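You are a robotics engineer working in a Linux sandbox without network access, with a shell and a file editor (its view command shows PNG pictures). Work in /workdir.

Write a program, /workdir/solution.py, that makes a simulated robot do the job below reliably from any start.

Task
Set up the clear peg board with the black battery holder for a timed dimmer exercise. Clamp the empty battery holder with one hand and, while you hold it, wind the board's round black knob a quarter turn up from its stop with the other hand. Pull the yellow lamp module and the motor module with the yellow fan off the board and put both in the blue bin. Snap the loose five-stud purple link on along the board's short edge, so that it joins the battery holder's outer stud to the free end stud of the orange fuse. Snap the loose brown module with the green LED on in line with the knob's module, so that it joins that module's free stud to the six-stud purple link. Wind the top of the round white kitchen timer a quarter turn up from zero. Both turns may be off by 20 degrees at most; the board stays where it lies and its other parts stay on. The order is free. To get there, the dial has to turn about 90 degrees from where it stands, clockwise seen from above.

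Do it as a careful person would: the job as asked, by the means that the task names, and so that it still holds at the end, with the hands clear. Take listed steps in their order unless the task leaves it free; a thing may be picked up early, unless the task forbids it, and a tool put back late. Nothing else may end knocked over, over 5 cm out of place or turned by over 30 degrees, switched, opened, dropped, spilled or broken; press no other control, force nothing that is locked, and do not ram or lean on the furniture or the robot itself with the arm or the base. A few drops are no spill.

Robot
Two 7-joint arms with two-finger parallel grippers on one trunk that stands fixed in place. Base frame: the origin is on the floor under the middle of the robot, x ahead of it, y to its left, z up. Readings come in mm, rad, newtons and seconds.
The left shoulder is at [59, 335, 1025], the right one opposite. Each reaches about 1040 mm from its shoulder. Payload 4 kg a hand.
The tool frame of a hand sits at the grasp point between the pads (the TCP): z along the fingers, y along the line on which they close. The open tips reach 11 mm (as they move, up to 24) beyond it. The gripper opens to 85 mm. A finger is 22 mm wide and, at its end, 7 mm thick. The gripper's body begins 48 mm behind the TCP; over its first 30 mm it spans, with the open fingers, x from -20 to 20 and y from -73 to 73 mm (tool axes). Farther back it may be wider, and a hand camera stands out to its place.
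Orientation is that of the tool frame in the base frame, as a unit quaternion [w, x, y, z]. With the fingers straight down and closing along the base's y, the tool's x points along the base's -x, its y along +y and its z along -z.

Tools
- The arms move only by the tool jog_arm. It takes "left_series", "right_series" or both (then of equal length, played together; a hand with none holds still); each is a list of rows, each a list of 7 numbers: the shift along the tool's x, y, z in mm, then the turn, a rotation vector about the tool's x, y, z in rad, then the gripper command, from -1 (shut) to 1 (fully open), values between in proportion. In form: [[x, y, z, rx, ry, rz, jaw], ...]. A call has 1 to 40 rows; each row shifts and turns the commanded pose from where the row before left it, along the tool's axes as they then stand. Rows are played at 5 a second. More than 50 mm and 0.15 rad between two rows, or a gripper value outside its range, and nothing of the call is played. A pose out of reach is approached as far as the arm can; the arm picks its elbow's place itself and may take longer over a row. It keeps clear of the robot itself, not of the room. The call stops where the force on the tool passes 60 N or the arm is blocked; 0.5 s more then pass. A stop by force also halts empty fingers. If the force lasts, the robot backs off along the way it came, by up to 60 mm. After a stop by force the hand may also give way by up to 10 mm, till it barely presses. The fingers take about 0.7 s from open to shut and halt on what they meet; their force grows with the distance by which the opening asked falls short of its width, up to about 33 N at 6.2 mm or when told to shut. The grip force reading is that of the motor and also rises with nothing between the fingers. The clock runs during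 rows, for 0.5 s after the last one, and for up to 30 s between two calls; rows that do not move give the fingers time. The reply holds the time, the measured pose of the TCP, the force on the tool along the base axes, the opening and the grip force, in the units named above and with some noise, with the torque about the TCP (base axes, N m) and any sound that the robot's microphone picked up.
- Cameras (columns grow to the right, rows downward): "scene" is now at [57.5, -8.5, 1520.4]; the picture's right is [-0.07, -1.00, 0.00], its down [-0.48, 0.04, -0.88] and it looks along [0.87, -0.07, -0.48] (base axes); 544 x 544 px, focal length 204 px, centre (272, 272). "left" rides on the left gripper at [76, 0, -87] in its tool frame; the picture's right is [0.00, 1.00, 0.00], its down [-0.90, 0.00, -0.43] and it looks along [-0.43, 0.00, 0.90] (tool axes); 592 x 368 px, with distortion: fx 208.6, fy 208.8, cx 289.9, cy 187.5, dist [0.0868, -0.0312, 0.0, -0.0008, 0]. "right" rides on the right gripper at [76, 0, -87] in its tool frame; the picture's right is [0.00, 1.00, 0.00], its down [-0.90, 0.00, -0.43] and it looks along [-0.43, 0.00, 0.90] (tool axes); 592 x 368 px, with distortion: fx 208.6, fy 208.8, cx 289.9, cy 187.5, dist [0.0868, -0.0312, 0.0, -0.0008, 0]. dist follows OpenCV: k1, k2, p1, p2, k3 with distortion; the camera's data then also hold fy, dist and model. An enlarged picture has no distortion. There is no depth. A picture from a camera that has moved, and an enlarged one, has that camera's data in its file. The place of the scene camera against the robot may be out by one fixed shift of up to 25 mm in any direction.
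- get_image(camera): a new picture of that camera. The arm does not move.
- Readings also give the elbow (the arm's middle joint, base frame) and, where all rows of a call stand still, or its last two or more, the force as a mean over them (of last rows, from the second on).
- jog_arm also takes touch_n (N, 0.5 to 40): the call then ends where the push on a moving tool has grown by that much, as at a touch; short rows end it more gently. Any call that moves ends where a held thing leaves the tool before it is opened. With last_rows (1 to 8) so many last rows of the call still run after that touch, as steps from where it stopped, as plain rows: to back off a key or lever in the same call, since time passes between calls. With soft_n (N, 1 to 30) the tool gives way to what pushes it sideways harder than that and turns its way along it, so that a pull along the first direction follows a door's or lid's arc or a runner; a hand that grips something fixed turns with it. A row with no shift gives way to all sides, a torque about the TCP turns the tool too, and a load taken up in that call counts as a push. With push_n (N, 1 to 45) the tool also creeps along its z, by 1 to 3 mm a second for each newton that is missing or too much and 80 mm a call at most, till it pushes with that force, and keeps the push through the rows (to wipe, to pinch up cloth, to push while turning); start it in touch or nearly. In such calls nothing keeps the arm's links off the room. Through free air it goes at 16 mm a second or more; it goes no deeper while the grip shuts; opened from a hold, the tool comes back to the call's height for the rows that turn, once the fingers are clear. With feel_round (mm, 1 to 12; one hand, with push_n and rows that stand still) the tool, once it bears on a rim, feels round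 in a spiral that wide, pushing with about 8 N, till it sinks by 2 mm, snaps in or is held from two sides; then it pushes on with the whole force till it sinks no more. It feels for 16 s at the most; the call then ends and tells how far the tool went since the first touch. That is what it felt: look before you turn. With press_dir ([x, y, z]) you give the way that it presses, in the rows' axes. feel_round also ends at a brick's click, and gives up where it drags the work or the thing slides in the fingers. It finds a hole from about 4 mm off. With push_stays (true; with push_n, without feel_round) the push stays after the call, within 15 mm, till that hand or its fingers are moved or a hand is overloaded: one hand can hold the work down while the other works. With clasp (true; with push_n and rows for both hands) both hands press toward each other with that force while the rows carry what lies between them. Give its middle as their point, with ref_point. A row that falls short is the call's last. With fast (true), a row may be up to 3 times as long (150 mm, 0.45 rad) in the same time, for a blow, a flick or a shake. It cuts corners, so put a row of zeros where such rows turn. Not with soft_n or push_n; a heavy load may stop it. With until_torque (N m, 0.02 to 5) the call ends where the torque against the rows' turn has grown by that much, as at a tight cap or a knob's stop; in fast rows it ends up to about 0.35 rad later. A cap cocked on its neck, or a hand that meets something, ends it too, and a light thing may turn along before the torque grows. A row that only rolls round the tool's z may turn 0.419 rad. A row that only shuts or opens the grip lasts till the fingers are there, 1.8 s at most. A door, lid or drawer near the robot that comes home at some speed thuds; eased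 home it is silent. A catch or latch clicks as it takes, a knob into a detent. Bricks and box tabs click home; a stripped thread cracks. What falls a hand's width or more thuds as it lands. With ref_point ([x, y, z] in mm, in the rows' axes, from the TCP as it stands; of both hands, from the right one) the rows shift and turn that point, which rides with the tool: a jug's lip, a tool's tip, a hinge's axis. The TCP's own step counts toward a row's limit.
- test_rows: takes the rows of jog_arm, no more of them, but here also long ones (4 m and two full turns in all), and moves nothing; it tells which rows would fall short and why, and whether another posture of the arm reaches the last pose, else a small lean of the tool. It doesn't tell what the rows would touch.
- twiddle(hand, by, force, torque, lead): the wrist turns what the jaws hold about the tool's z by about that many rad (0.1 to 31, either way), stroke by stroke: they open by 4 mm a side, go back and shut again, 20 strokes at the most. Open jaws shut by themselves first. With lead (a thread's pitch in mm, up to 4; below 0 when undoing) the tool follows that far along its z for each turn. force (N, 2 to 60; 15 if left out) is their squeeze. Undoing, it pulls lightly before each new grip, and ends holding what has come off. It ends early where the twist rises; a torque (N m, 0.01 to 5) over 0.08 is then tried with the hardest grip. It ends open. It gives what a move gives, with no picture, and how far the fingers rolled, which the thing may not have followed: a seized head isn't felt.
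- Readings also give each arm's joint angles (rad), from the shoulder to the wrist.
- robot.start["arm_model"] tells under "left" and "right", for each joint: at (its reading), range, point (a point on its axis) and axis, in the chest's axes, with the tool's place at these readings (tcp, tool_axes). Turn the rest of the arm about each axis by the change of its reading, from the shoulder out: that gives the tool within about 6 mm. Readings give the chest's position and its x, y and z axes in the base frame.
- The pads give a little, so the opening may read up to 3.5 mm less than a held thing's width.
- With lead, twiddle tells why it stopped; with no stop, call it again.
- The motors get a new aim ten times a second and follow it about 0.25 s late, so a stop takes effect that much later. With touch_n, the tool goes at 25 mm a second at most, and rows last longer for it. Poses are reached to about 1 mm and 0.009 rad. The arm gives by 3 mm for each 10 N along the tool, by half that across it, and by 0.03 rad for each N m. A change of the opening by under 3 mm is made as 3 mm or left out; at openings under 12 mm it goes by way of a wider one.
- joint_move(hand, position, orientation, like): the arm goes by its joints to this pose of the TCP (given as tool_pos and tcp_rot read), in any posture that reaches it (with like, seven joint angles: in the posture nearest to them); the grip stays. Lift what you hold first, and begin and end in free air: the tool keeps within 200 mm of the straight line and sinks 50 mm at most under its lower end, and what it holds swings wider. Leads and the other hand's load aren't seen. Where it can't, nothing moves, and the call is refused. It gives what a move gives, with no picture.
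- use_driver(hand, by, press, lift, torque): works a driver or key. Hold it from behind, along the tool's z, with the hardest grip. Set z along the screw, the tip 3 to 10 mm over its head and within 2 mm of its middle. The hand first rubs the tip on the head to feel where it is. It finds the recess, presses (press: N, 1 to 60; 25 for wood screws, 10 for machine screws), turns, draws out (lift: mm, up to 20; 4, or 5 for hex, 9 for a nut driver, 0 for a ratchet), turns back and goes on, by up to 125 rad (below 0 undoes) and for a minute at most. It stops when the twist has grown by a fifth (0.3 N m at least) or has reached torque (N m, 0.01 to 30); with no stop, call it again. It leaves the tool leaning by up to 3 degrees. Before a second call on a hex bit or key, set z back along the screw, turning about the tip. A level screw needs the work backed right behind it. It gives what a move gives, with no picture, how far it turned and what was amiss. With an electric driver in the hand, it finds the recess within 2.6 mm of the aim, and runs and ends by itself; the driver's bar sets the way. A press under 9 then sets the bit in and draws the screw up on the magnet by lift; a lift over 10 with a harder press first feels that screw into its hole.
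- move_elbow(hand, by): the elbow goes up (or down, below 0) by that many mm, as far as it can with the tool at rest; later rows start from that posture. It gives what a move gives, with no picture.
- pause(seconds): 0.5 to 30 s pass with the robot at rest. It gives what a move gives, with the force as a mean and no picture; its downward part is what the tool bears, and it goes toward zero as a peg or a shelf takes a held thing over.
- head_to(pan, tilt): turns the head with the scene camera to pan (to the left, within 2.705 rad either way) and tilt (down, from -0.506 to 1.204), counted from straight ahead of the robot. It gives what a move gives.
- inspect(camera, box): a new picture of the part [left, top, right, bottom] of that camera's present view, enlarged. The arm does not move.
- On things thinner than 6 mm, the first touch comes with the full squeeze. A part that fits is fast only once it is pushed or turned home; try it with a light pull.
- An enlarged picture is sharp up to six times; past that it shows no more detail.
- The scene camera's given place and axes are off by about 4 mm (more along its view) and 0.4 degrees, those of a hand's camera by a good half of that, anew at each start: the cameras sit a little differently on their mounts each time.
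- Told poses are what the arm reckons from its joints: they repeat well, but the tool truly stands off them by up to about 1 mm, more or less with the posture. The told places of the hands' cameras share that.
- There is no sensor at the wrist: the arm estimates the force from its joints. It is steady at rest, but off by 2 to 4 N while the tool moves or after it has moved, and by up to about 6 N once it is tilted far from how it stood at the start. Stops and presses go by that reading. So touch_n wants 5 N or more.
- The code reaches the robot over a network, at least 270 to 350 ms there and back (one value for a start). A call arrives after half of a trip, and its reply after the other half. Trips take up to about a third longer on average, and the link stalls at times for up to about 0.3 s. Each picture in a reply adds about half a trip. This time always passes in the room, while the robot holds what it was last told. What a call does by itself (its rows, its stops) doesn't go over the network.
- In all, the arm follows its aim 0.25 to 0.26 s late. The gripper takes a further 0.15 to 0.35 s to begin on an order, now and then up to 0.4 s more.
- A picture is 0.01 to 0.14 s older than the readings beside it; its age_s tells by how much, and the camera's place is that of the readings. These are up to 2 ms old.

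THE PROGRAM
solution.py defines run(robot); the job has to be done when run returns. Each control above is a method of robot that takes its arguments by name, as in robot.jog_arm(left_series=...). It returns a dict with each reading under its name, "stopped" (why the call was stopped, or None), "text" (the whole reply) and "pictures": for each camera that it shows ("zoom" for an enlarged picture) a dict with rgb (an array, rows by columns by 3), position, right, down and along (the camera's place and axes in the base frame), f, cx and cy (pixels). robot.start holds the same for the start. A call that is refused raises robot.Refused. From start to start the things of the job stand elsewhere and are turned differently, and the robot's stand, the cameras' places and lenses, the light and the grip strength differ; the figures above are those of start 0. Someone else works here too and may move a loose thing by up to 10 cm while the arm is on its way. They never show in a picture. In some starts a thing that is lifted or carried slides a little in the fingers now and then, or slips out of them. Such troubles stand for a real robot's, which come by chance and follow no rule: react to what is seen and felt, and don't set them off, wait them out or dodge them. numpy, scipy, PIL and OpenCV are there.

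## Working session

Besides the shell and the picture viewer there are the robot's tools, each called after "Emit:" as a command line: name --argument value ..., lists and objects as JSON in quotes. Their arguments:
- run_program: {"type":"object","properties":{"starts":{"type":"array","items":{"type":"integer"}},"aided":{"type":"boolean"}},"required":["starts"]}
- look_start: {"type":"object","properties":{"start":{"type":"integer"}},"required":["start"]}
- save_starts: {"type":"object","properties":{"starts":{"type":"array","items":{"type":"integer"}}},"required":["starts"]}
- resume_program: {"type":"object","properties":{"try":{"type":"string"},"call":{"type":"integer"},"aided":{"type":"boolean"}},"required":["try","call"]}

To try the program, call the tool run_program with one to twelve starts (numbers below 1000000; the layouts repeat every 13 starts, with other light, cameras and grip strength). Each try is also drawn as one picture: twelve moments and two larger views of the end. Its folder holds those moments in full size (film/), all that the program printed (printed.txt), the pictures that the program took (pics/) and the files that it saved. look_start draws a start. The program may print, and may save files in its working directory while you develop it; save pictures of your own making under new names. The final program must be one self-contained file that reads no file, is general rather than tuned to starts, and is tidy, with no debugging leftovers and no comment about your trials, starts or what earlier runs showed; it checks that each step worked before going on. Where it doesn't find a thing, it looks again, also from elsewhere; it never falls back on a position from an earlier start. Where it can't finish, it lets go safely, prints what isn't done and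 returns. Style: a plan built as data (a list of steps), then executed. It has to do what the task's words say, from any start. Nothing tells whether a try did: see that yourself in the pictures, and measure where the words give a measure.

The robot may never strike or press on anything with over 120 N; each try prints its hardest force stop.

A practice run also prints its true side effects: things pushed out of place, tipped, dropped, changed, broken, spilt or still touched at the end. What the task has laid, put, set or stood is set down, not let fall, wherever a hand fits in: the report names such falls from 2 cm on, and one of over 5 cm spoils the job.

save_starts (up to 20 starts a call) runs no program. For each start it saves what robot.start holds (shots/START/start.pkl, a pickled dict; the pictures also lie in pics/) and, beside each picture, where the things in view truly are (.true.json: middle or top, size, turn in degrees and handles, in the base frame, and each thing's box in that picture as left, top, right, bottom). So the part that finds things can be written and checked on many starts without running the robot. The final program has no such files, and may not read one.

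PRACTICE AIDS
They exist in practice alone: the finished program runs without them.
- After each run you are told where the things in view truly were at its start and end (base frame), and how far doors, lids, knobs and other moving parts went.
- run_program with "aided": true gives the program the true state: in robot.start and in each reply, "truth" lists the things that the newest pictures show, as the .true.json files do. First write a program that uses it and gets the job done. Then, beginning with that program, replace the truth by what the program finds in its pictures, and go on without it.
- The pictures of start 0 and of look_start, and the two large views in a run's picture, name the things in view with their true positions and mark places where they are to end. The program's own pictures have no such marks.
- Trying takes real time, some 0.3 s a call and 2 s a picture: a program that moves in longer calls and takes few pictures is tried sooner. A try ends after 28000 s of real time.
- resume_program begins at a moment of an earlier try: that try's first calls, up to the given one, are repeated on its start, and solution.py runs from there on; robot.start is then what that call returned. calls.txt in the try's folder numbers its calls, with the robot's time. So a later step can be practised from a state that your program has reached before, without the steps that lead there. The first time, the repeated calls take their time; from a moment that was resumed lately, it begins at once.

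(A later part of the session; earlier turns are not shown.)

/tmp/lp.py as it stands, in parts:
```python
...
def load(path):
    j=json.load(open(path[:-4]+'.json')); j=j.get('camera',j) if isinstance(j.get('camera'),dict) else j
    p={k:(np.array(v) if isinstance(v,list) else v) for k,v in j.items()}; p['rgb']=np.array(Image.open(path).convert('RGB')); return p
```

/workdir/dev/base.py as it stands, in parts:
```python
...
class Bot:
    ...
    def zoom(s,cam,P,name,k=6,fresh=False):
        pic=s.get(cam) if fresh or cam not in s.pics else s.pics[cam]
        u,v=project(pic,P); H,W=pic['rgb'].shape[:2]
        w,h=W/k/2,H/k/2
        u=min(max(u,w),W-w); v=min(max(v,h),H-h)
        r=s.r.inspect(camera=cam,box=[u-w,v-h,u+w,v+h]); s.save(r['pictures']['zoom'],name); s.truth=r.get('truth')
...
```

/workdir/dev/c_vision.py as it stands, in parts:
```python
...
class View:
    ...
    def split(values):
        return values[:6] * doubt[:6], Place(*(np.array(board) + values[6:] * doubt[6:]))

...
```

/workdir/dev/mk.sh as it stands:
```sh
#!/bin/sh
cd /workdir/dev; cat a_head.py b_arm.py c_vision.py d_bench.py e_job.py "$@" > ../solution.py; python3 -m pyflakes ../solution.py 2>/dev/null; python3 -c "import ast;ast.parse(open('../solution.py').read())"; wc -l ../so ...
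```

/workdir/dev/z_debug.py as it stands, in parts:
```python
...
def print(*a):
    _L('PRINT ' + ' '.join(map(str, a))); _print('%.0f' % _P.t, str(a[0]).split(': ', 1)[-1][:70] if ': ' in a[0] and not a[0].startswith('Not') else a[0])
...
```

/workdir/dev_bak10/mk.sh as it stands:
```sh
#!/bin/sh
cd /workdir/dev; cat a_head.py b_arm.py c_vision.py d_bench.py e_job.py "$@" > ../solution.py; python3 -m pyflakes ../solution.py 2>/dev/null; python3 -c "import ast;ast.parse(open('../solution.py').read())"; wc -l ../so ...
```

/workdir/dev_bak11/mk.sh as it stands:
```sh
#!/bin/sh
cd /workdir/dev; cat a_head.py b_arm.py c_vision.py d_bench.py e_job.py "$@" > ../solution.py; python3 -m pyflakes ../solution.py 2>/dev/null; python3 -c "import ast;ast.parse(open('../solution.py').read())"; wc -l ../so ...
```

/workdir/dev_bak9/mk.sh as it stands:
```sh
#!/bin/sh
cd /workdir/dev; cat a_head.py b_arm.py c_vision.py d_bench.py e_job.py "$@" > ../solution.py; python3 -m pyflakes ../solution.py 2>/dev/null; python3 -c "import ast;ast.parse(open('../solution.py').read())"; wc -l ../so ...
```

```bash
cd /workdir/runs/082_start8100; ls pics | tail -8; for f in $(ls pics/*.true.json 2>/dev/null | tail -3); do echo $f; python3 -c "
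import json,sys
for t in json.load(open('$f')): print('  ',t['name'],t.get('centre'),t.get('tilt'),t.get('yaw'))"; done; grep -n "MEASURE\|touch_n" log.txt | sed -n '1,45p' | cut -c1-190
```

```text
499_zoom.json
499_zoom.png
500_zoom.json
500_zoom.png
501_zoom.json
501_zoom.png
503_zoom.json
503_zoom.png
9: 16 356.6   jog l n=10 {'touch_n': 5.0} p=[647.7  49.5 938.5] F=[0.6 1.1 2.3] w=0.0 g=26 q7=-0.55 sw=0.32 10 (left hand): the force on the tool changed by as much as  
11: 18 359.2   jog l n=4 {'touch_n': 5.0} p=[647.5  48.9 938.4] F=[-0.4  0.9  1.7] w=0.0 g=26 q7=-0.55 sw=0.31 4 (left hand): the force on the tool changed by as much as w 
19: 28 390.9   jog r n=10 {'touch_n': 5.0} p=[537.   21.7 945.6] F=[-0.9 -0.9  0.2] w=0.0 g=25 q7=-0.72 sw=0.18 9 (right hand): the force on the tool changed by as much as  
21: 30 393.4   jog r n=4 {'touch_n': 5.0} p=[537.2  22.2 945.8] F=[-1.8 -2.2  0.4] w=0.0 g=26 q7=-0.71 sw=0.18 3 (right hand): the force on the tool changed by as much as  
25: 33 398.9 MEASURE r peg board ok [620.4  92.4 899.6 -89.8] truth ([621.0, 92.0, 904.0], -90.0, 0, None)
28: 36 405.1   jog r n=10 {'touch_n': 8.0} p=[537.   22.3 950.1] F=[-2.5 -1.  -2. ] w=0.0 g=26 q7=0.73 sw=0.41  
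29: 37 407.5   jog r n=10 {'touch_n': 5.0} p=[536.4  22.4 945.8] F=[-2.1 -1.3  1.1] w=0.0 g=26 q7=0.73 sw=0.41 8 (right hand): the force on the tool changed by as much as  
37: 45 427.7 MEASURE l peg board ok [619.3  91.6 899.4 -90.1] truth ([622.0, 92.0, 904.0], -90.0, 0, None)
40: 48 434.1   jog l n=10 {'touch_n': 8.0} p=[646.8 189.6 938.6] F=[-0.4  0.6  0.4] w=0.0 g=26 q7=1.19 sw=0.31  
41: 49 436.5   jog l n=10 {'touch_n': 5.0} p=[647.2 189.4 936. ] F=[-0.8 -0.2  1.8] w=0.0 g=26 q7=1.19 sw=0.31 8 (left hand): the force on the tool changed by as much as w 
48: 56 450.3 MEASURE l peg board ok [620.7  90.9 899.4 -90.2] truth ([622.0, 92.0, 904.0], -90.0, 0, None)
51: 59 456.4   jog l n=10 {'touch_n': 8.0} p=[536.9  48.9 949.4] F=[-0.2 -0.3  1.4] w=0.0 g=26 q7=0.87 sw=0.28  
52: 60 458.8   jog l n=10 {'touch_n': 5.0} p=[537.   48.6 945.9] F=[0.1 0.8 2.2] w=0.0 g=26 q7=0.87 sw=0.28 8 (left hand): the force on the tool changed by as much as w 
59: 67 471.2 MEASURE l peg board ok [620.7  91.3 899.4 -90.4] truth ([621.0, 93.0, 904.0], -90.0, 0, None)
62: 70 477.7   jog l n=10 {'touch_n': 8.0} p=[536.   -6.1 948.7] F=[ 0.4 -1.3  0.3] w=0.0 g=26 q7=0.81 sw=0.29  
63: 71 480.1   jog l n=10 {'touch_n': 5.0} p=[536.1  -5.6 946. ] F=[-0.2  0.2  1.3] w=0.0 g=26 q7=0.81 sw=0.30 8 (left hand): the force on the tool changed by as much as w 
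70: 78 493.7 MEASURE l peg board ok [619.1  91.4 899.4 -90.6] truth ([621.0, 93.0, 904.0], -90.0, 0, None)
73: 81 500.7   jog l n=10 {'touch_n': 8.0} p=[535.9 134.7 948.6] F=[-0.7 -0.5  2.8] w=0.0 g=26 q7=1.02 sw=0.25  
74: 82 502.8   jog l n=10 {'touch_n': 5.0} p=[535.7 134.5 947.3] F=[-2.   0.4  2.7] w=0.0 g=26 q7=1.02 sw=0.25 6 (left hand): the force on the tool changed by as much as w 
81: 89 515.2 MEASURE l peg board ok [619.6  91.2 899.4 -90.7] truth ([621.0, 92.0, 904.0], -90.0, 0, None)
84: 92 522.1   jog l n=10 {'touch_n': 8.0} p=[592.  106.  941.6] F=[-1.3 -0.3  0.7] w=0.0 g=26 q7=1.02 sw=0.28  
85: 93 524.7   jog l n=10 {'touch_n': 5.0} p=[592.3 105.2 938.5] F=[ 0.  -0.3  1.1] w=0.0 g=26 q7=1.02 sw=0.28 9 (left hand): the force on the tool changed by as much as w 
92:100 537.3 MEASURE l peg board ok [619.1  91.5 899.4 -90.5] truth ([621.0, 92.0, 904.0], -90.0, 0, None)
95:103 544.1   jog l n=10 {'touch_n': 8.0} p=[646.9  77.4 942.2] F=[0.5 0.4 0.5] w=0.0 g=26 q7=1.06 sw=0.31  
96:104 546.7   jog l n=10 {'touch_n': 5.0} p=[646.5  77.1 938.5] F=[-0.1  0.1  1.5] w=0.0 g=26 q7=1.05 sw=0.31 9 (left hand): the force on the tool changed by as much as w 
103:111 559.5 MEASURE l peg board ok [620.3  91.1 899.4 -90.6] truth ([621.0, 92.0, 904.0], -90.0, 0, None)
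106:114 566.0   jog l n=10 {'touch_n': 8.0} p=[591.4  -6.8 941.5] F=[-0.4  0.6  1.6] w=0.0 g=25 q7=0.89 sw=0.30  
107:115 568.5   jog l n=10 {'touch_n': 5.0} p=[591.3  -7.2 938.4] F=[-1.6 -1.2  3.2] w=0.0 g=26 q7=0.89 sw=0.30 9 (left hand): the force on the tool changed by as much as w 
114:122 582.2 MEASURE l peg board ok [619.9  91.4 899.4 -90.6] truth ([621.0, 92.0, 904.0], -90.0, 0, None)
117:125 589.0   jog l n=10 {'touch_n': 8.0} p=[536.6 105.9 949.7] F=[0.9 0.4 2.4] w=0.0 g=26 q7=0.99 sw=0.24  
118:126 591.5   jog l n=10 {'touch_n': 5.0} p=[537.  105.5 946.9] F=[-0.3 -0.5  3.5] w=0.0 g=26 q7=0.99 sw=0.24 9 (left hand): the force on the tool changed by as much as w 
125:133 604.1 MEASURE l peg board ok [620.   91.2 899.4 -90.7] truth ([622.0, 92.0, 904.0], -90.0, 0, None)
128:136 610.6   jog l n=10 {'touch_n': 8.0} p=[537.4 162.7 949. ] F=[ 0.7 -1.7  1.3] w=0.0 g=26 q7=1.09 sw=0.22  
129:137 613.0   jog l n=10 {'touch_n': 5.0} p=[538.1 162.4 947. ] F=[ 1.1 -1.7  3.5] w=0.0 g=22 q7=1.09 sw=0.23 8 (left hand): the force on the tool changed by as much as w 
136:144 625.4 MEASURE l peg board ok [620.2  91.  899.4 -90.7] truth ([622.0, 92.0, 904.0], -90.0, 0, None)
139:147 631.7   jog l n=10 {'touch_n': 8.0} p=[538.2 190.4 939.5] F=[ 0.9 -1.6  1.8] w=0.0 g=27 q7=1.14 sw=0.22  
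140:148 633.8   jog l n=10 {'touch_n': 5.0} p=[538.5 190.5 937.8] F=[ 0.8 -1.   2.2] w=0.0 g=22 q7=1.14 sw=0.22 6 (left hand): the force on the tool changed by as much as w 
150:162 659.3 MEASURE r peg board FAILED [624.5  61.5 899.6 -91.5] truth ([623.0, 92.0, 904.0], -91.0, 0, None)
152:164 662.3 MEASURE r peg board FAILED [624.5  61.5 899.6 -91.5] truth ([623.0, 92.0, 904.0], -91.0, 0, None)
154:166 666.4 MEASURE r peg board ok [622.1  91.7 899.6 -90.4] truth ([623.0, 92.0, 904.0], -91.0, 0, None)
156:168 670.5 MEASURE r peg board ok [622.1  92.2 899.6 -90.5] truth ([623.0, 92.0, 904.0], -91.0, 0, None)
159:171 677.0   jog r n=10 {'touch_n': 8.0} p=[537.   22.2 949.4] F=[-1.5 -0.5 -1. ] w=0.0 g=26 q7=0.73 sw=0.36  
160:172 679.4   jog r n=10 {'touch_n': 5.0} p=[537.1  22.2 945.7] F=[-2.  -0.4 -0.3] w=0.0 g=26 q7=0.73 sw=0.36 8 (right hand): the force on the tool changed by as much as  
168:180 699.5 MEASURE l peg board ok [620.9  91.  899.4 -90.7] truth ([623.0, 92.0, 904.0], -91.0, 0, None)
171:183 706.0   jog l n=10 {'touch_n': 8.0} p=[650.  188.7 938.9] F=[-1.2 -0.1  0. ] w=0.0 g=26 q7=1.22 sw=0.27  
```

```bash
cd /workdir/runs/082_start8100; python3 - <<'E'
import glob,cv2,numpy as np,json
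fs=sorted(glob.glob('pics/*zoom.png'),key=lambda f:int(f.split('/')[-1].split('_')[0]))
fs=[f for f in fs if json.load(open(f[:-4]+'.json'))['position'][2]<1450]
print(len(fs))
pick=[fs[0],fs[2],fs[10],fs[-1]]
ims=[cv2.resize(cv2.imread(f),(800,497)) for f in pick]
cv2.imwrite('/tmp/a.png',np.vstack([np.hstack(ims[:2]),np.hstack(ims[2:])]))
E
```

```text
32
```

View /tmp/a.png

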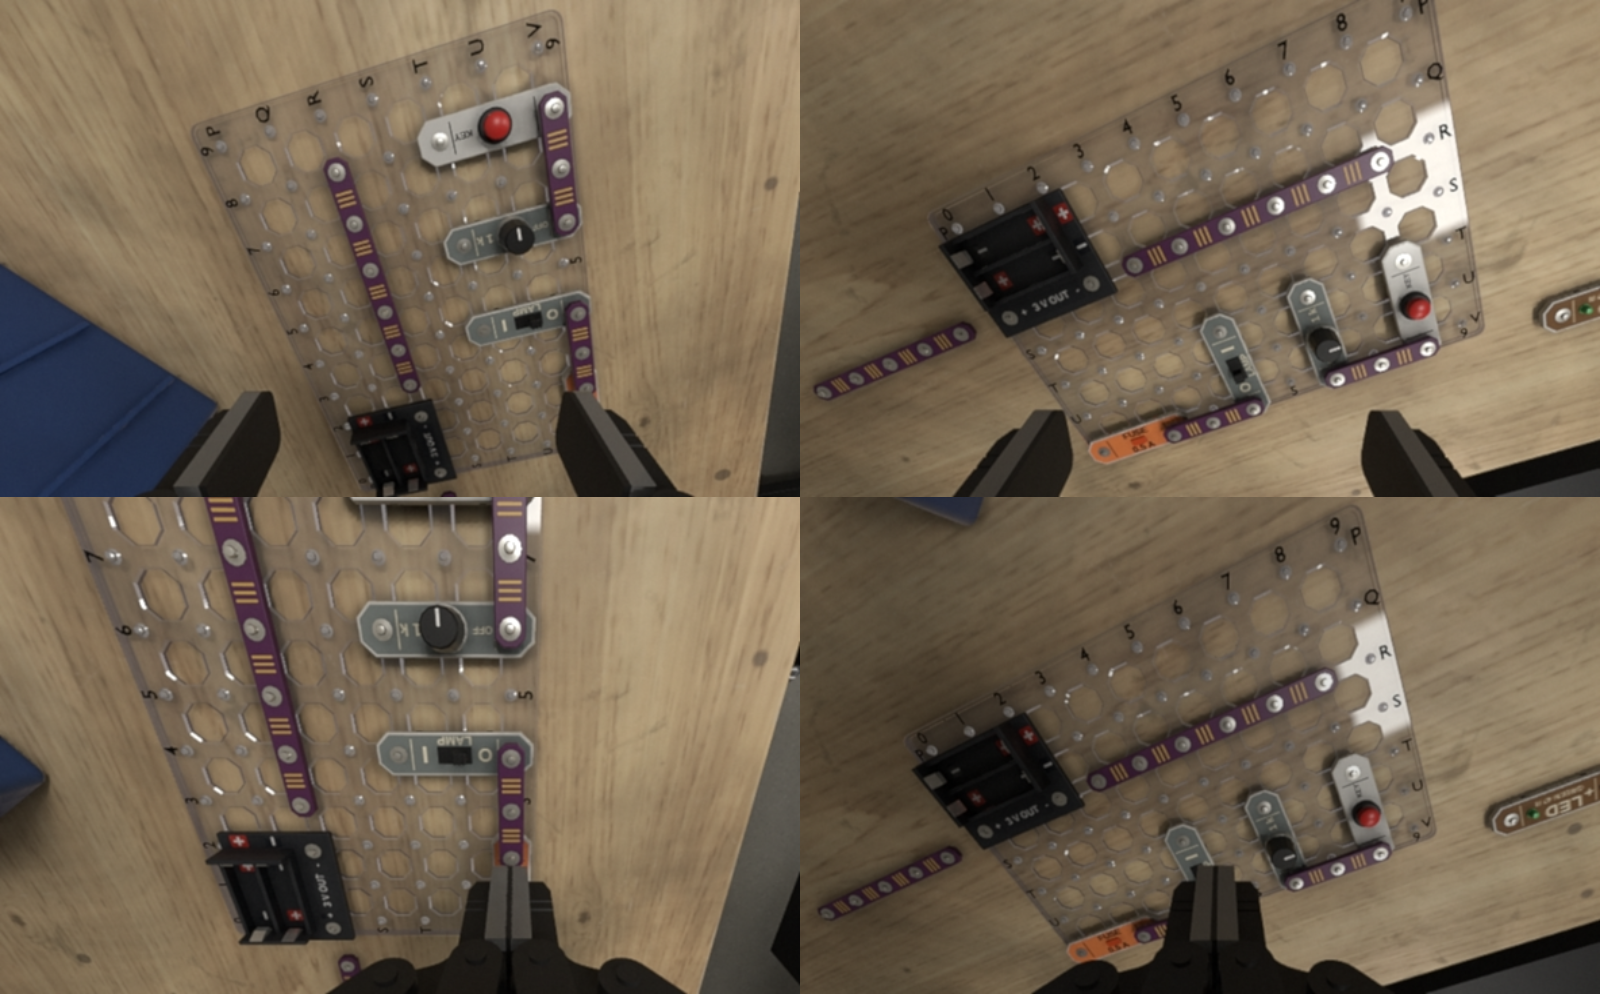

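```bash
cd /workdir/runs/082_start8100; sed -n '29,35p;74,80p;85,91p;118,124p;129,135p;140,146p' log.txt | cut -c1-110; echo; grep "touch_n': 5" log.txt | tail -11 | cut -c1-80; grep -n "snap\|pop" /workdir/dev/*.md 2>/dev/null | head
```

```text
 37 407.5   jog r n=10 {'touch_n': 5.0} p=[536.4  22.4 945.8] F=[-2.1 -1.3  1.1] w=0.0 g=26 q7=0.73 sw=0.41 8 
 38 409.7   jog r n=7 {'push_n': 14} p=[536.6  22.8 945.5] F=[-4.6 -4.2 14.8] w=0.0 g=22 q7=0.72 sw=0.41  
 39 411.9   jog r n=7 {'push_n': 18} p=[536.8  22.9 945.5] F=[-5.  -3.6 17.3] w=0.0 g=22 q7=0.73 sw=0.41  
 40 414.1   jog r n=7 {'push_n': 24} p=[537.   23.  945.4] F=[-6.3 -4.7 22.9] w=0.0 g=22 q7=0.72 sw=0.41  
 41 416.3   jog r n=7 {'push_n': 30} p=[537.4  23.  945. ] F=[-7.7 -6.  29.8] w=0.0 g=22 q7=0.72 sw=0.41  
 42 418.1   jog r n=5  p=[536.1  21.5 974.7] F=[-0.3  0.3 -0.1] w=0.0 g=26 q7=0.75 sw=0.41  
 43 423.3   jog r n=21  p=[ 296.8 -467.7 1180.8] F=[-1.1  1.5 -1.8] w=0.0 g=25 q7=0.52 sw=0.04  
 82 502.8   jog l n=10 {'touch_n': 5.0} p=[535.7 134.5 947.3] F=[-2.   0.4  2.7] w=0.0 g=26 q7=1.02 sw=0.25 6 
 83 505.0   jog l n=7 {'push_n': 14} p=[536.1 134.4 946.4] F=[-4.5  1.8 13.5] w=0.0 g=22 q7=1.02 sw=0.25  
 84 507.1   jog l n=7 {'push_n': 18} p=[536.3 134.4 946.3] F=[-5.9  2.5 18.5] w=0.0 g=22 q7=1.02 sw=0.25  
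 85 509.4   jog l n=7 {'push_n': 24} p=[536.6 133.5 944.8] F=[-4.4  3.6 21.7] w=0.0 g=22 q7=1.01 sw=0.25  
 86 511.6   jog l n=7 {'push_n': 30} p=[536.8 133.4 944.7] F=[-6.8  3.2 28.8] w=0.0 g=22 q7=1.01 sw=0.24  
 87 513.4   jog l n=5  p=[535. 135. 978.] F=[-1.2  0.3  0.2] w=0.0 g=26 q7=1.03 sw=0.25  
 88 515.2   jog l n=5  p=[ 591.2  105.  1008.5] F=[ 0.8 -0.7  0.3] w=0.0 g=26 q7=1.05 sw=0.29  
 93 524.7   jog l n=10 {'touch_n': 5.0} p=[592.3 105.2 938.5] F=[ 0.  -0.3  1.1] w=0.0 g=26 q7=1.02 sw=0.28 9 
 94 526.9   jog l n=7 {'push_n': 14} p=[592.4 104.9 938. ] F=[-2.6  0.3 13.7] w=0.0 g=22 q7=1.02 sw=0.28  
 95 529.1   jog l n=7 {'push_n': 18} p=[592.6 104.6 937.6] F=[-3.4  0.6 18.1] w=0.0 g=22 q7=1.02 sw=0.28  
 96 531.3   jog l n=7 {'push_n': 24} p=[592.6 104.4 937.5] F=[-3.7  1.6 24.8] w=0.0 g=22 q7=1.02 sw=0.28  
 97 533.5   jog l n=7 {'push_n': 30} p=[592.7 104.3 937.4] F=[-5.3  2.4 30.5] w=0.0 g=22 q7=1.02 sw=0.28  
 98 535.4   jog l n=5  p=[591.2 106.5 968.6] F=[-0.5  0.7  1.2] w=0.0 g=26 q7=1.05 sw=0.29  
 99 537.3   jog l n=5  p=[ 648.2   77.2 1007.9] F=[ 0.  -1.3  1. ] w=0.0 g=26 q7=1.09 sw=0.33  
126 591.5   jog l n=10 {'touch_n': 5.0} p=[537.  105.5 946.9] F=[-0.3 -0.5  3.5] w=0.0 g=26 q7=0.99 sw=0.24 9 
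127 593.6   jog l n=7 {'push_n': 14} p=[537.1 105.4 945.2] F=[-1.4  0.2 13.4] w=0.0 g=25 q7=0.98 sw=0.23  
128 595.9   jog l n=7 {'push_n': 18} p=[537.2 105.3 945. ] F=[-2.4  0.9 18.1] w=0.0 g=26 q7=0.98 sw=0.24  
129 598.0   jog l n=7 {'push_n': 24} p=[537.3 105.3 944.8] F=[-3.6  0.5 24.2] w=0.0 g=25 q7=0.98 sw=0.23  
130 600.2   jog l n=7 {'push_n': 30} p=[537.6 105.3 944.8] F=[-4.3  3.2 28. ] w=0.0 g=26 q7=0.98 sw=0.23  
131 602.2   jog l n=5  p=[535.7 106.6 979. ] F=[-1.1 -1.5  0.6] w=0.0 g=26 q7=1.00 sw=0.24  
132 604.1   jog l n=4  p=[ 536.7  162.2 1015.3] F=[-0.4  0.1  0.1] w=0.0 g=26 q7=1.11 sw=0.23  
137 613.0   jog l n=10 {'touch_n': 5.0} p=[538.1 162.4 947. ] F=[ 1.1 -1.7  3.5] w=0.0 g=22 q7=1.09 sw=0.23 8 
138 615.2   jog l n=7 {'push_n': 14} p=[538.1 163.  944.9] F=[-0.4  0.1 14.3] w=0.0 g=22 q7=1.08 sw=0.22  
139 617.4   jog l n=7 {'push_n': 18} p=[538.3 162.9 944.8] F=[-1.5  0.5 17.6] w=0.0 g=22 q7=1.08 sw=0.22  
140 619.6   jog l n=7 {'push_n': 24} p=[538.6 162.6 944.7] F=[-3.5  1.  26.4] w=0.0 g=22 q7=1.08 sw=0.23  
141 621.9   jog l n=7 {'push_n': 30} p=[538.9 162.  944.7] F=[-7.5  3.5 32.5] w=0.0 g=22 q7=1.08 sw=0.22  
142 623.7   jog l n=5  p=[536.5 161.8 978. ] F=[0.2 0.2 0.7] w=0.0 g=26 q7=1.10 sw=0.23  
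143 625.4   jog l n=4  p=[ 536.6  190.6 1004.7] F=[-0.5  0.3  0.4] w=0.0 g=26 q7=1.16 sw=0.22  
148 633.8   jog l n=10 {'touch_n': 5.0} p=[538.5 190.5 937.8] F=[ 0.8 -1.   2.2] w=0.0 g=22 q7=1.14 sw=0.22 6 
149 636.0   jog l n=7 {'push_n': 14} p=[538.6 190.5 937.5] F=[-2.6  0.4 13.7] w=0.0 g=22 q7=1.14 sw=0.22  
150 638.1   jog l n=7 {'push_n': 18} p=[538.6 190.4 937.4] F=[-2.1  0.7 18.1] w=0.0 g=23 q7=1.14 sw=0.22  
151 640.4   jog l n=7 {'push_n': 24} p=[538.8 190.3 937.3] F=[-3.9  1.5 24.7] w=0.0 g=22 q7=1.13 sw=0.22  
152 642.6   jog l n=7 {'push_n': 30} p=[539.  190.  937.3] F=[-4.9  2.  29.6] w=0.0 g=22 q7=1.13 sw=0.22  
153 644.4   jog l n=5  p=[536.9 190.3 967.8] F=[0.2 1.  1.1] w=0.0 g=26 q7=1.15 sw=0.22  
153 644.4 PRINT see that the board's own parts are fast: a part was heard to come loose and does not snap back

172 679.4   jog r n=10 {'touch_n': 5.0} p=[537.1  22.2 945.7] F=[-2.  -0.4 -0.3]
184 708.5   jog l n=10 {'touch_n': 5.0} p=[650.1 188.4 935.8] F=[-1.   1.1  0.5]
195 731.6   jog l n=10 {'touch_n': 5.0} p=[538.6  49.  946. ] F=[-0.4 -0.7  1.7]
206 753.2   jog l n=10 {'touch_n': 5.0} p=[536.7  -6.9 946. ] F=[-2.  -1.1  2.1]
217 775.9   jog l n=10 {'touch_n': 5.0} p=[537.1 134.3 947.2] F=[-0.4  0.5  1.6]
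228 798.1   jog l n=10 {'touch_n': 5.0} p=[594.1 104.2 938.7] F=[-0.9 -0.2  2.3]
239 819.5   jog l n=10 {'touch_n': 5.0} p=[649.6  76.3 938.6] F=[-0.6 -1.1  2.4]
250 841.5   jog l n=10 {'touch_n': 5.0} p=[591.9  -6.9 938.6] F=[ 0.2 -0.4  1.5]
261 863.9   jog l n=10 {'touch_n': 5.0} p=[538.4 105.4 947.1] F=[ 0.  -0.7  2.2]
272 884.6   jog l n=10 {'touch_n': 5.0} p=[541.4 161.7 947.2] F=[-0.3 -0.9  1.9]
283 905.4   jog l n=10 {'touch_n': 5.0} p=[541.1 190.  937.7] F=[-1.1  0.6  2.3]
```

```bash
cd /workdir/dev && ./mk.sh && grep -c "truth\|open(\|pickle\|debug" ../solution.py; diff ../solution_078.py ../solution.py
```

```text
1840 ../solution.py
0
218c218,219
<                (14.0, 28.0, 15.0), (-14.0, -28.0, 15.0), (98.0, -28.0, 15.0)]
---
>                (-42.0, -84.0, 22.2), (-14.0, -28.0, 15.0), (14.0, 28.0, 15.0), (98.0, -28.0, 15.0),
>                (-14.0, -84.0, 22.2), (-70.0, -84.0, 22.2), (-98.0, -84.0, 12.0)]
555,568d555
< def white_balance(rgb):
<     """Gains for a camera's red, green and blue that give the bench in its picture the tint and brightness of wood."""
<     gains = np.ones(3)
<     for _ in range(3):
<         balanced = (rgb * gains).astype(np.float32)
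<         wood = balanced[colours(balanced)["wood"] > 0.9] + 8.0
<         if len(wood) < 2000:
<             break
<         tint = [0.15, 0.0, -0.24] - np.median(np.log(wood / wood[:, [1]]), axis=0)
<         level = np.percentile(wood[:, 1], 80)
<         gains *= np.exp(np.clip(tint, -0.04, 0.04)) * np.clip(level, 122.0, 170.0) / level
<     return gains
< 
< 
622a610,623
> def white_balance(picture):
>     """Gains for a camera's red, green and blue that give the bench in its picture the tint and brightness of wood."""
>     rgb, inside = View(picture, np.zeros(6)).sample(sheet(WORK_AREA, 260.0, 560.0, 0.0, 4.0))
>     gains = np.ones(3)
>     for within in (0.2, 0.12, 0.08):
>         bench = rgb[inside > 0] * gains + 8.0
>         off = np.log(bench / bench[:, [1]]) - [0.15, 0.0, -0.24]
>         wood = (np.linalg.norm(off, axis=1) < within) & (bench[:, 1] > 40)
>         if np.count_nonzero(wood) > 2000:
>             level = np.percentile(bench[wood, 1], 80)
>             gains *= np.exp(-np.median(off[wood], axis=0)) * np.clip(level, 122.0, 170.0) / level
>     return gains
> 
> 
884c885
<         self.gains = {camera: white_balance(picture["rgb"]) for camera, picture in self.wide.items()}
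---
>         self.gains = {camera: white_balance(picture) for camera, picture in self.wide.items()}
990c991,993
<         return place._replace(yaw=0.0) if thing is TIMER else place
---
>         if thing is TIMER:                        # the board's pale modules may pass for it
>             return None if BOARD.name in self.places and self.over_board(place) else place._replace(yaw=0.0)
>         return place
1299a1303
>             own = self.is_seated(part)
1305c1309
<                 self.sounds["pop"] = max(pops, self.sounds["pop"] - 1)    # the part's own sounds do not count
---
>                 self.sounds["pop"] = max(pops, self.sounds["pop"] - own)  # a seated part's own pop does not count
```

Emit:
run_program --starts '[9204,9205,9206,9207,9208,9209,9210,9211,9212,9213,9214,9215]'

```text
start 9204: the program ran to its end; ended at 482 s after 211 calls; force stops 0; side effects: none; picture: runs/083_start9204/film.png
truly, at the start (base frame, mm): battery holder middle [688.0, 168.0, 915.0], turned -90.0 degrees; dimmer knob middle [583.0, 28.0, 924.0], turned to 0.0 degrees (shut 0.0, open 270.0); lamp module middle [639.0, 84.0, 928.0], turned -90.0 degrees; spares bin middle [911.0, 25.0, 962.0], turned -141.0 degrees; fan motor middle [639.0, -28.0, 929.0], turned -90.0 degrees; practice board middle [639.0, 70.0, 904.0], turned -90.0 degrees; dial middle [775.0, -258.0, 948.0], turned to 0.0 degrees (shut 0.0, open 355.0); green led module middle [539.0, -150.0, 906.0], turned 0.0 degrees; medium link middle [555.0, 0.0, 917.0], turned -90.0 degrees; medium link middle [555.0, 112.0, 917.0], turned -90.0 degrees; fuse module middle [555.0, 168.0, 910.0], turned -90.0 degrees; push key module middle [583.0, -28.0, 911.0], turned -90.0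 degrees; fan middle [639.0, -28.0, 950.0], turned to -0.0 degrees (shut 0.0, open 360.0); dimmer module middle [583.0, 28.0, 911.0], turned -90.0 degrees; lamp switch module middle [583.0, 84.0, 910.0], turned -90.0 degrees; battery middle [595.0, -278.0, 911.0], turned 0.0 degrees
truly, at the end (base frame, mm): battery holder middle [689.0, 167.0, 915.0], turned -90.0 degrees; dimmer knob middle [583.0, 28.0, 924.0], turned to 86.5 degrees (shut 0.0, open 270.0); lamp module middle [850.0, 84.0, 913.0], turned 78.0 degrees; spares bin middle [911.0, 25.0, 962.0], turned -141.0 degrees; practice board middle [640.0, 70.0, 904.0], turned -90.0 degrees; dial middle [774.0, -256.0, 948.0], turned to 92.2 degrees (shut 0.0, open 355.0); battery middle [589.0, -392.0, 911.0], turned -4.0 degrees; magnifying glass middle [548.0, 680.0, 909.0], turned -80.0 degrees; battery middle [605.0, -354.0, 911.0], turned 2.0 degrees; battery tray middle [597.0, -335.0, 910.0], turned 0.0 degrees; battery middle [604.0, -316.0, 911.0], turned 2.0 degrees; microfibre cloth middle [604.0, -616.0, 903.0], its own corners [[433.0, -452.0, 903.0], [442.0, -776.0, 904.0], [765.0, -773.0, 903.0], [756.0, -450.0, 905.0]], 100% lying open; battery middle [595.0, -278.0, 911.0], turned 0.0 degrees
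truly, parts that move: dimmer knob turns from 0 (shut) to 270 (open) degrees: 0 at the start, 0 to 86.5 on the way, 86.5 at the end; dial turns from 0 (shut) to 355 (open) degrees: 0 at the start, 0 to 93.6 on the way, 92.2 at the end; fan turns from 0 (shut) to 360 (open) degrees: -0 at the start, -7.4 to -0 on the way, -7.4 at the end; lamp switch slides from 0 (shut) to 6 (open) mm: 0 at the start, 0 to 0 on the way, 0 at the end; fan key slides from 0 (shut) to 3 (open) mm: -0 at the start, -0 to -0 on the way, -0 at the end; front bay spring slides from 0 (shut) to 3 (open) mm: -0 at the start, -0 to -0 on the way, -0 at the end; back bay spring slides from 0 (shut) to 3 (open) mm: -0 at the start, -0 to -0 on the way, -0 at the end; left side bench drawer slides from 0 (shut) to 415 (open) mm: 0 at the start, 0 to 0 on the way, 0 at the end
All steps are done.

start 9205: the program ran to its end; ended at 669 s after 300 calls; force stops 0; side effects: none; picture: runs/083_start9205/film.png
truly, at the start (base frame, mm): battery holder middle [669.0, 200.0, 915.0], turned -90.0 degrees; dimmer knob middle [564.0, 60.0, 924.0], turned to 0.0 degrees (shut 0.0, open 270.0); lamp module middle [620.0, 116.0, 928.0], turned -90.0 degrees; spares bin middle [907.0, 59.0, 962.0], turned -150.0 degrees; fan motor middle [620.0, 4.0, 929.0], turned -90.0 degrees; practice board middle [620.0, 102.0, 904.0], turned -90.0 degrees; dial middle [748.0, -242.0, 948.0], turned to 0.0 degrees (shut 0.0, open 355.0); medium link middle [536.0, 144.0, 917.0], turned -90.0 degrees; fuse module middle [536.0, 200.0, 910.0], turned -90.0 degrees; green led module middle [520.0, -118.0, 906.0], turned 0.0 degrees; lamp switch module middle [564.0, 116.0, 910.0], turned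 -90.0 degrees; medium link middle [536.0, 32.0, 917.0], turned -90.0 degrees; dimmer module middle [564.0, 60.0, 911.0], turned -90.0 degrees; push key module middle [564.0, 4.0, 911.0], turned -90.0 degrees; fan middle [620.0, 4.0, 950.0], turned to -0.0 degrees (shut 0.0, open 360.0); battery middle [576.0, -246.0, 911.0], turned 0.0 degrees
truly, at the end (base frame, mm): battery holder middle [668.0, 200.0, 915.0], turned -90.0 degrees; dimmer knob middle [563.0, 60.0, 924.0], turned to 94.1 degrees (shut 0.0, open 270.0); lamp module middle [898.0, 122.0, 920.0], turned 81.0 degrees; spares bin middle [907.0, 59.0, 962.0], turned -149.0 degrees; fan motor middle [909.0, 86.0, 939.0], turned 71.0 degrees; practice board middle [619.0, 102.0, 904.0], turned -90.0 degrees; dial middle [748.0, -240.0, 948.0], turned to 91.1 degrees (shut 0.0, open 355.0); magnifying glass middle [498.0, 580.0, 909.0], turned -80.0 degrees; battery middle [570.0, -360.0, 911.0], turned -4.0 degrees; battery middle [586.0, -322.0, 911.0], turned 2.0 degrees; battery tray middle [578.0, -303.0, 910.0], turned 0.0 degrees; battery middle [585.0, -284.0, 911.0], turned 2.0 degrees; battery middle [576.0, -246.0, 911.0], turned 0.0 degrees; microfibre cloth middle [554.0, -716.0, 903.0], its own corners [[383.0, -552.0, 903.0], [392.0, -876.0, 904.0], [715.0, -873.0, 903.0], [706.0, -550.0, 905.0]], 100% lying open; fuse module middle [535.0, 200.0, 910.0], turned -90.0 degrees
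truly, parts that move: dimmer knob turns from 0 (shut) to 270 (open) degrees: 0 at the start, 0 to 94.2 on the way, 94.1 at the end; dial turns from 0 (shut) to 355 (open) degrees: 0 at the start, 0 to 92.3 on the way, 91.1 at the end; fan turns from 0 (shut) to 360 (open) degrees: -0 at the start, -1.3 to 7.7 on the way, 7.7 at the end; lamp switch slides from 0 (shut) to 6 (open) mm: 0 at the start, 0 to 0 on the way, 0 at the end; fan key slides from 0 (shut) to 3 (open) mm: -0 at the start, -0 to -0 on the way, -0 at the end; front bay spring slides from 0 (shut) to 3 (open) mm: -0 at the start, -0 to -0 on the way, -0 at the end; back bay spring slides from 0 (shut) to 3 (open) mm: -0 at the start, -0 to -0 on the way, -0 at the end; left side bench drawer slides from 0 (shut) to 415 (open) mm: 0 at the start, 0 to 0 on the way, 0 at the end
put the fan module in the blue bin: the fan module slipped out of the fingers
snap on the five-stud link: the five-stud link slipped out of the fingers
All steps are done.

start 9206: the program ran to its end; ended at 511 s after 224 calls; force stops 0; side effects: none; picture: runs/083_start9206/film.png
truly, at the start (base frame, mm): battery holder middle [636.0, -31.0, 915.0], turned -168.0 degrees; dimmer knob middle [477.0, 41.0, 924.0], turned to 0.0 degrees (shut 0.0, open 270.0); lamp module middle [544.0, -2.0, 928.0], turned -168.0 degrees; spares bin middle [864.0, -118.0, 962.0], turned 72.0 degrees; fan motor middle [434.0, -26.0, 929.0], turned -168.0 degrees; practice board middle [530.0, -5.0, 904.0], turned -168.0 degrees; dial middle [573.0, -218.0, 948.0], turned to 0.0 degrees (shut 0.0, open 355.0); fan middle [434.0, -26.0, 950.0], turned to -0.0 degrees (shut 0.0, open 360.0); medium link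 middle [444.0, 62.0, 917.0], turned -168.0 degrees; fan key middle [422.0, 29.0, 920.0], slid to -0.0 (shut 0.0, open 3.0); push key module middle [422.0, 29.0, 911.0], turned -168.0 degrees; green led module middle [478.0, -200.0, 906.0], turned 0.0 degrees; dimmer module middle [477.0, 41.0, 911.0], turned -168.0 degrees; medium link middle [553.0, 86.0, 917.0], turned -168.0 degrees; six-stud link middle [509.0, -38.0, 910.0], turned -168.0 degrees; lamp switch module middle [532.0, 53.0, 910.0], turned -168.0 degrees
truly, at the end (base frame, mm): battery holder middle [637.0, -31.0, 915.0], turned -168.0 degrees; dimmer knob middle [478.0, 42.0, 924.0], turned to 91.9 degrees (shut 0.0, open 270.0); lamp module middle [864.0, -93.0, 921.0], turned 119.0 degrees; spares bin middle [864.0, -118.0, 962.0], turned 72.0 degrees; fan motor middle [857.0, -122.0, 934.0], turned -74.0 degrees; practice board middle [531.0, -4.0, 904.0], turned -168.0 degrees; dial middle [573.0, -217.0, 948.0], turned to 93.5 degrees (shut 0.0, open 355.0); battery middle [528.0, -442.0, 911.0], turned -4.0 degrees; magnifying glass middle [498.0, 630.0, 909.0], turned -80.0 degrees; battery middle [544.0, -404.0, 911.0], turned 2.0 degrees; battery tray middle [536.0, -385.0, 910.0], turned 0.0 degrees; battery middle [543.0, -366.0, 911.0], turned 2.0 degrees; battery middle [534.0, -328.0, 911.0], turned 0.0 degrees; microfibre cloth middle [554.0, -666.0, 903.0], its own corners [[383.0, -502.0, 903.0], [392.0, -826.0, 904.0], [715.0, -823.0, 903.0], [706.0, -500.0, 905.0]], 100% lying open
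truly, parts that move: dimmer knob turns from 0 (shut) to 270 (open) degrees: 0 at the start, 0 to 91.9 on the way, 91.9 at the end; dial turns from 0 (shut) to 355 (open) degrees: 0 at the start, 0 to 94.7 on the way, 93.5 at the end; fan turns from 0 (shut) to 360 (open) degrees: -0 at the start, -24.3 to -0 on the way, -24.3 at the end; fan key slides from 0 (shut) to 3 (open) mm: -0 at the start, -0 to -0 on the way, -0 at the end; lamp switch slides from 0 (shut) to 6 (open) mm: 0 at the start, 0 to 0 on the way, 0 at the end; front bay spring slides from 0 (shut) to 3 (open) mm: -0 at the start, -0 to -0 on the way, -0 at the end; back bay spring slides from 0 (shut) to 3 (open) mm: -0 at the start, -0 to -0 on the way, -0 at the end; left side bench drawer slides from 0 (shut) to 415 (open) mm: 0 at the start, 0 to 0 on the way, 0 at the end
All steps are done.

start 9207: the program ran to its end; ended at 686 s after 282 calls; force stops 0; side effects: none; picture: runs/083_start9207/film.png
truly, at the start (base frame, mm): battery holder middle [430.0, -23.0, 915.0], turned 102.0 degrees; dimmer knob middle [503.0, 136.0, 924.0], turned to 0.0 degrees (shut 0.0, open 270.0); lamp module middle [460.0, 69.0, 928.0], turned 102.0 degrees; spares bin middle [860.0, -49.0, 962.0], turned -66.0 degrees; fan motor middle [436.0, 179.0, 929.0], turned 102.0 degrees; practice board middle [457.0, 83.0, 904.0], turned 102.0 degrees; dial middle [685.0, -288.0, 948.0], turned to 0.0 degrees (shut 0.0, open 355.0); fan middle [436.0, 179.0, 950.0], turned to -0.0 degrees (shut 0.0, open 360.0); six-stud link middle [424.0, 105.0, 910.0], turned 102.0 degrees; fan key middle [491.0, 191.0, 920.0], slid to -0.0 (shut 0.0, open 3.0); push key module middle [491.0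, 191.0, 911.0], turned 102.0 degrees; dimmer module middle [503.0, 136.0, 911.0], turned 102.0 degrees; medium link middle [524.0, 169.0, 917.0], turned 102.0 degrees; lamp switch module middle [515.0, 81.0, 910.0], turned 102.0 degrees; green led module middle [504.0, -200.0, 906.0], turned 0.0 degrees; medium link middle [548.0, 60.0, 917.0], turned 102.0 degrees
truly, at the end (base frame, mm): battery holder middle [432.0, -24.0, 915.0], turned 103.0 degrees; dimmer knob middle [503.0, 135.0, 924.0], turned to 93.9 degrees (shut 0.0, open 270.0); lamp module middle [798.0, -81.0, 920.0], turned 110.0 degrees; spares bin middle [860.0, -49.0, 962.0], turned -66.0 degrees; fan motor middle [848.0, -62.0, 932.0], turned -98.0 degrees; practice board middle [458.0, 82.0, 904.0], turned 103.0 degrees; dial middle [688.0, -288.0, 948.0], turned to 88.2 degrees (shut 0.0, open 355.0); magnifying glass middle [448.0, 630.0, 909.0], turned -80.0 degrees; battery middle [554.0, -442.0, 911.0], turned -4.0 degrees; battery middle [570.0, -404.0, 911.0], turned 2.0 degrees; battery tray middle [562.0, -385.0, 910.0], turned 0.0 degrees; battery middle [569.0, -366.0, 911.0], turned 2.0 degrees; microfibre cloth middle [504.0, -666.0, 903.0], its own corners [[333.0, -502.0, 903.0], [342.0, -826.0, 904.0], [665.0, -823.0, 903.0], [656.0, -500.0, 905.0]], 100% lying open; battery middle [560.0, -328.0, 911.0], turned 0.0 degrees; fan key middle [491.0, 190.0, 920.0], slid to -0.0 (shut 0.0, open 3.0); push key module middle [491.0, 190.0, 911.0], turned 103.0 degrees
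truly, parts that move: dimmer knob turns from 0 (shut) to 270 (open) degrees: 0 at the start, 0 to 93.9 on the way, 93.9 at the end; dial turns from 0 (shut) to 355 (open) degrees: 0 at the start, 0 to 89.4 on the way, 88.2 at the end; fan turns from 0 (shut) to 360 (open) degrees: -0 at the start, -15.8 to -0 on the way, -15.8 at the end; fan key slides from 0 (shut) to 3 (open) mm: -0 at the start, -0 to -0 on the way, -0 at the end; lamp switch slides from 0 (shut) to 6 (open) mm: 0 at the start, 0 to 0 on the way, 0 at the end; front bay spring slides from 0 (shut) to 3 (open) mm: -0 at the start, -0 to -0 on the way, -0 at the end; back bay spring slides from 0 (shut) to 3 (open) mm: -0 at the start, -0 to -0 on the way, -0 at the end; left side bench drawer slides from 0 (shut) to 415 (open) mm: 0 at the start, 0 to 0 on the way, 0 at the end
put the lamp module in the blue bin: the lamp module slipped out of the fingers
put the fan module in the blue bin: the fan module slipped out of the fingers
All steps are done.

start 9208: the program ran to its end; ended at 490 s after 217 calls; force stops 0; side effects: none; picture: runs/083_start9208/film.png
truly, at the start (base frame, mm): battery holder middle [429.0, 131.0, 915.0], turned -44.0 degrees; dimmer knob middle [459.0, -42.0, 924.0], turned to 0.0 degrees (shut 0.0, open 270.0); lamp module middle [457.0, 38.0, 928.0], turned -43.0 degrees; spares bin middle [870.0, -93.0, 962.0], turned -160.0 degrees; fan motor middle [538.0, -39.0, 929.0], turned -43.0 degrees; practice board middle [467.0, 28.0, 904.0], turned -43.0 degrees; dial middle [747.0, -395.0, 948.0], turned to 0.0 degrees (shut 0.0, open 355.0); fuse module middle [338.0, 35.0, 910.0], turned -43.0 degrees; medium link middle [379.0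, -4.0, 917.0], turned -43.0 degrees; medium link middle [460.0, -81.0, 917.0], turned -43.0 degrees; lamp switch module middle [418.0, -3.0, 910.0], turned -43.0 degrees; fan key middle [500.0, -80.0, 920.0], slid to -0.0 (shut 0.0, open 3.0); dimmer module middle [459.0, -42.0, 911.0], turned -43.0 degrees; push key module middle [500.0, -80.0, 911.0], turned -43.0 degrees; fan middle [538.0, -39.0, 950.0], turned to -0.0 degrees (shut 0.0, open 360.0); six-stud link middle [507.0, 29.0, 910.0], turned -43.0 degrees
truly, at the end (base frame, mm): battery holder middle [428.0, 132.0, 915.0], turned -43.0 degrees; dimmer knob middle [458.0, -40.0, 924.0], turned to 89.9 degrees (shut 0.0, open 270.0); lamp module middle [904.0, -55.0, 920.0], turned 45.0 degrees; spares bin middle [870.0, -93.0, 962.0], turned -160.0 degrees; fan motor middle [854.0, -125.0, 918.0], turned -32.0 degrees; practice board middle [466.0, 29.0, 904.0], turned -43.0 degrees; dial middle [747.0, -394.0, 948.0], turned to 91.0 degrees (shut 0.0, open 355.0); magnifying glass middle [448.0, 580.0, 909.0], turned -80.0 degrees; battery middle [581.0, -492.0, 911.0], turned -4.0 degrees; battery middle [597.0, -454.0, 911.0], turned 2.0 degrees; battery tray middle [589.0, -435.0, 910.0], turned 0.0 degrees; battery middle [596.0, -416.0, 911.0], turned 2.0 degrees; battery middle [587.0, -378.0, 911.0], turned 0.0 degrees; microfibre cloth middle [504.0, -716.0, 903.0], its own corners [[333.0, -552.0, 903.0], [342.0, -876.0, 904.0], [665.0, -873.0, 903.0], [656.0, -550.0, 905.0]], 100% lying open
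truly, parts that move: dimmer knob turns from 0 (shut) to 270 (open) degrees: 0 at the start, 0 to 89.9 on the way, 89.9 at the end; dial turns from 0 (shut) to 355 (open) degrees: 0 at the start, 0 to 92.4 on the way, 91 at the end; fan key slides from 0 (shut) to 3 (open) mm: -0 at the start, -0 to -0 on the way, -0 at the end; fan turns from 0 (shut) to 360 (open) degrees: -0 at the start, -0.1 to 151.4 on the way, 151.4 at the end; front bay spring slides from 0 (shut) to 3 (open) mm: -0 at the start, -0 to -0 on the way, -0 at the end; lamp switch slides from 0 (shut) to 6 (open) mm: 0 at the start, 0 to 0 on the way, 0 at the end; back bay spring slides from 0 (shut) to 3 (open) mm: -0 at the start, -0 to -0 on the way, -0 at the end; left side bench drawer slides from 0 (shut) to 415 (open) mm: 0 at the start, 0 to 0 on the way, 0 at the end
All steps are done.

start 9209: the program ran to its end; ended at 483 s after 212 calls; force stops 0; side effects: none; picture: runs/083_start9209/film.png
truly, at the start (base frame, mm): battery holder middle [404.0, 57.0, 915.0], turned 78.0 degrees; dimmer knob middle [536.0, 172.0, 924.0], turned to 0.0 degrees (shut 0.0, open 270.0); lamp module middle [469.0, 129.0, 928.0], turned 78.0 degrees; spares bin middle [817.0, 171.0, 962.0], turned 70.0 degrees; fan motor middle [493.0, 239.0, 929.0], turned 78.0 degrees; practice board middle [472.0, 143.0, 904.0], turned 78.0 degrees; dial middle [856.0, -119.0, 948.0], turned to 0.0 degrees (shut 0.0, open 355.0); fan middle [493.0, 239.0, 950.0], turned to -0.0 degrees (shut 0.0, open 360.0); six-stud link middle [451.0, 176.0, 910.0], turned 78.0 degrees; green led module middle [513.0, -200.0, 906.0], turned 0.0 degrees; fuse module middle [533.0, 29.0, 910.0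], turned 78.0 degrees; fan key middle [547.0, 227.0, 920.0], slid to -0.0 (shut 0.0, open 3.0); dimmer module middle [536.0, 172.0, 911.0], turned 78.0 degrees; lamp switch module middle [524.0, 117.0, 910.0], turned 78.0 degrees; push key module middle [547.0, 227.0, 911.0], turned 78.0 degrees; medium link middle [545.0, 84.0, 917.0], turned 78.0 degrees
truly, at the end (base frame, mm): battery holder middle [405.0, 55.0, 915.0], turned 78.0 degrees; dimmer knob middle [536.0, 170.0, 924.0], turned to 88.5 degrees (shut 0.0, open 270.0); lamp module middle [805.0, 185.0, 922.0], turned 119.0 degrees; spares bin middle [817.0, 171.0, 962.0], turned 70.0 degrees; fan motor middle [860.0, 164.0, 921.0], turned 104.0 degrees; practice board middle [472.0, 141.0, 904.0], turned 78.0 degrees; dial middle [855.0, -120.0, 948.0], turned to 90.4 degrees (shut 0.0, open 355.0); magnifying glass middle [448.0, 630.0, 909.0], turned -80.0 degrees; battery middle [563.0, -442.0, 911.0], turned -4.0 degrees; battery middle [579.0, -404.0, 911.0], turned 2.0 degrees; battery tray middle [571.0, -385.0, 910.0], turned 0.0 degrees; microfibre cloth middle [504.0, -666.0, 903.0], its own corners [[333.0, -502.0, 903.0], [342.0, -826.0, 904.0], [665.0, -823.0, 903.0], [656.0, -500.0, 905.0]], 100% lying open; battery middle [578.0, -366.0, 911.0], turned 2.0 degrees; battery middle [569.0, -328.0, 911.0], turned 0.0 degrees; six-stud link middle [451.0, 174.0, 910.0], turned 78.0 degrees; green led module middle [481.0, 182.0, 918.0], turned -101.0 degrees
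truly, parts that move: dimmer knob turns from 0 (shut) to 270 (open) degrees: 0 at the start, 0 to 88.5 on the way, 88.5 at the end; dial turns from 0 (shut) to 355 (open) degrees: 0 at the start, 0 to 91.7 on the way, 90.4 at the end; fan turns from 0 (shut) to 360 (open) degrees: -0 at the start, -0 to 23 on the way, 23 at the end; fan key slides from 0 (shut) to 3 (open) mm: -0 at the start, -0 to -0 on the way, -0 at the end; lamp switch slides from 0 (shut) to 6 (open) mm: 0 at the start, 0 to 0 on the way, 0 at the end; front bay spring slides from 0 (shut) to 3 (open) mm: -0 at the start, -0 to -0 on the way, -0 at the end; back bay spring slides from 0 (shut) to 3 (open) mm: -0 at the start, -0 to -0 on the way, -0 at the end; left side bench drawer slides from 0 (shut) to 415 (open) mm: 0 at the start, 0 to 0 on the way, 0 at the end
All steps are done.

start 9210: the program ran to its end; ended at 508 s after 223 calls; force stops 0; side effects: none; picture: runs/083_start9210/film.png
truly, at the start (base frame, mm): battery holder middle [706.0, 118.0, 915.0], turned -90.0 degrees; dimmer knob middle [601.0, -22.0, 924.0], turned to 0.0 degrees (shut 0.0, open 270.0); lamp module middle [657.0, 34.0, 928.0], turned -90.0 degrees; spares bin middle [894.0, -32.0, 962.0], turned -169.0 degrees; fan motor middle [657.0, -78.0, 929.0], turned -90.0 degrees; practice board middle [657.0, 20.0, 904.0], turned -90.0 degrees; dial middle [851.0, -308.0, 948.0], turned to 0.0 degrees (shut 0.0, open 355.0); magnifying glass middle [498.0, 630.0, 909.0], turned -80.0 degrees; green led module middle [557.0, -200.0, 906.0], turned 0.0 degrees; medium link middle [573.0, -50.0, 917.0], turned -90.0 degrees; fan key middle [601.0, -78.0, 920.0], slid to -0.0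 (shut 0.0, open 3.0); push key module middle [601.0, -78.0, 911.0], turned -90.0 degrees; fan middle [657.0, -78.0, 950.0], turned to -0.0 degrees (shut 0.0, open 360.0); dimmer module middle [601.0, -22.0, 911.0], turned -90.0 degrees; battery middle [613.0, -328.0, 911.0], turned 0.0 degrees
truly, at the end (base frame, mm): battery holder middle [705.0, 119.0, 915.0], turned -90.0 degrees; dimmer knob middle [600.0, -21.0, 924.0], turned to 86.3 degrees (shut 0.0, open 270.0); lamp module middle [930.0, 5.0, 920.0], turned 39.0 degrees; spares bin middle [894.0, -32.0, 962.0], turned -169.0 degrees; fan motor middle [879.0, 23.0, 929.0], turned 52.0 degrees; practice board middle [657.0, 21.0, 904.0], turned -90.0 degrees; dial middle [852.0, -309.0, 948.0], turned to 92.5 degrees (shut 0.0, open 355.0); magnifying glass middle [498.0, 630.0, 909.0], turned -80.0 degrees; battery middle [607.0, -442.0, 911.0], turned -4.0 degrees; microfibre cloth middle [554.0, -666.0, 903.0], its own corners [[383.0, -502.0, 903.0], [392.0, -826.0, 904.0], [715.0, -823.0, 903.0], [706.0, -500.0, 905.0]], 100% lying open; battery middle [623.0, -404.0, 911.0], turned 2.0 degrees; battery tray middle [615.0, -385.0, 910.0], turned 0.0 degrees; battery middle [622.0, -366.0, 911.0], turned 2.0 degrees; battery middle [613.0, -328.0, 911.0], turned 0.0 degrees
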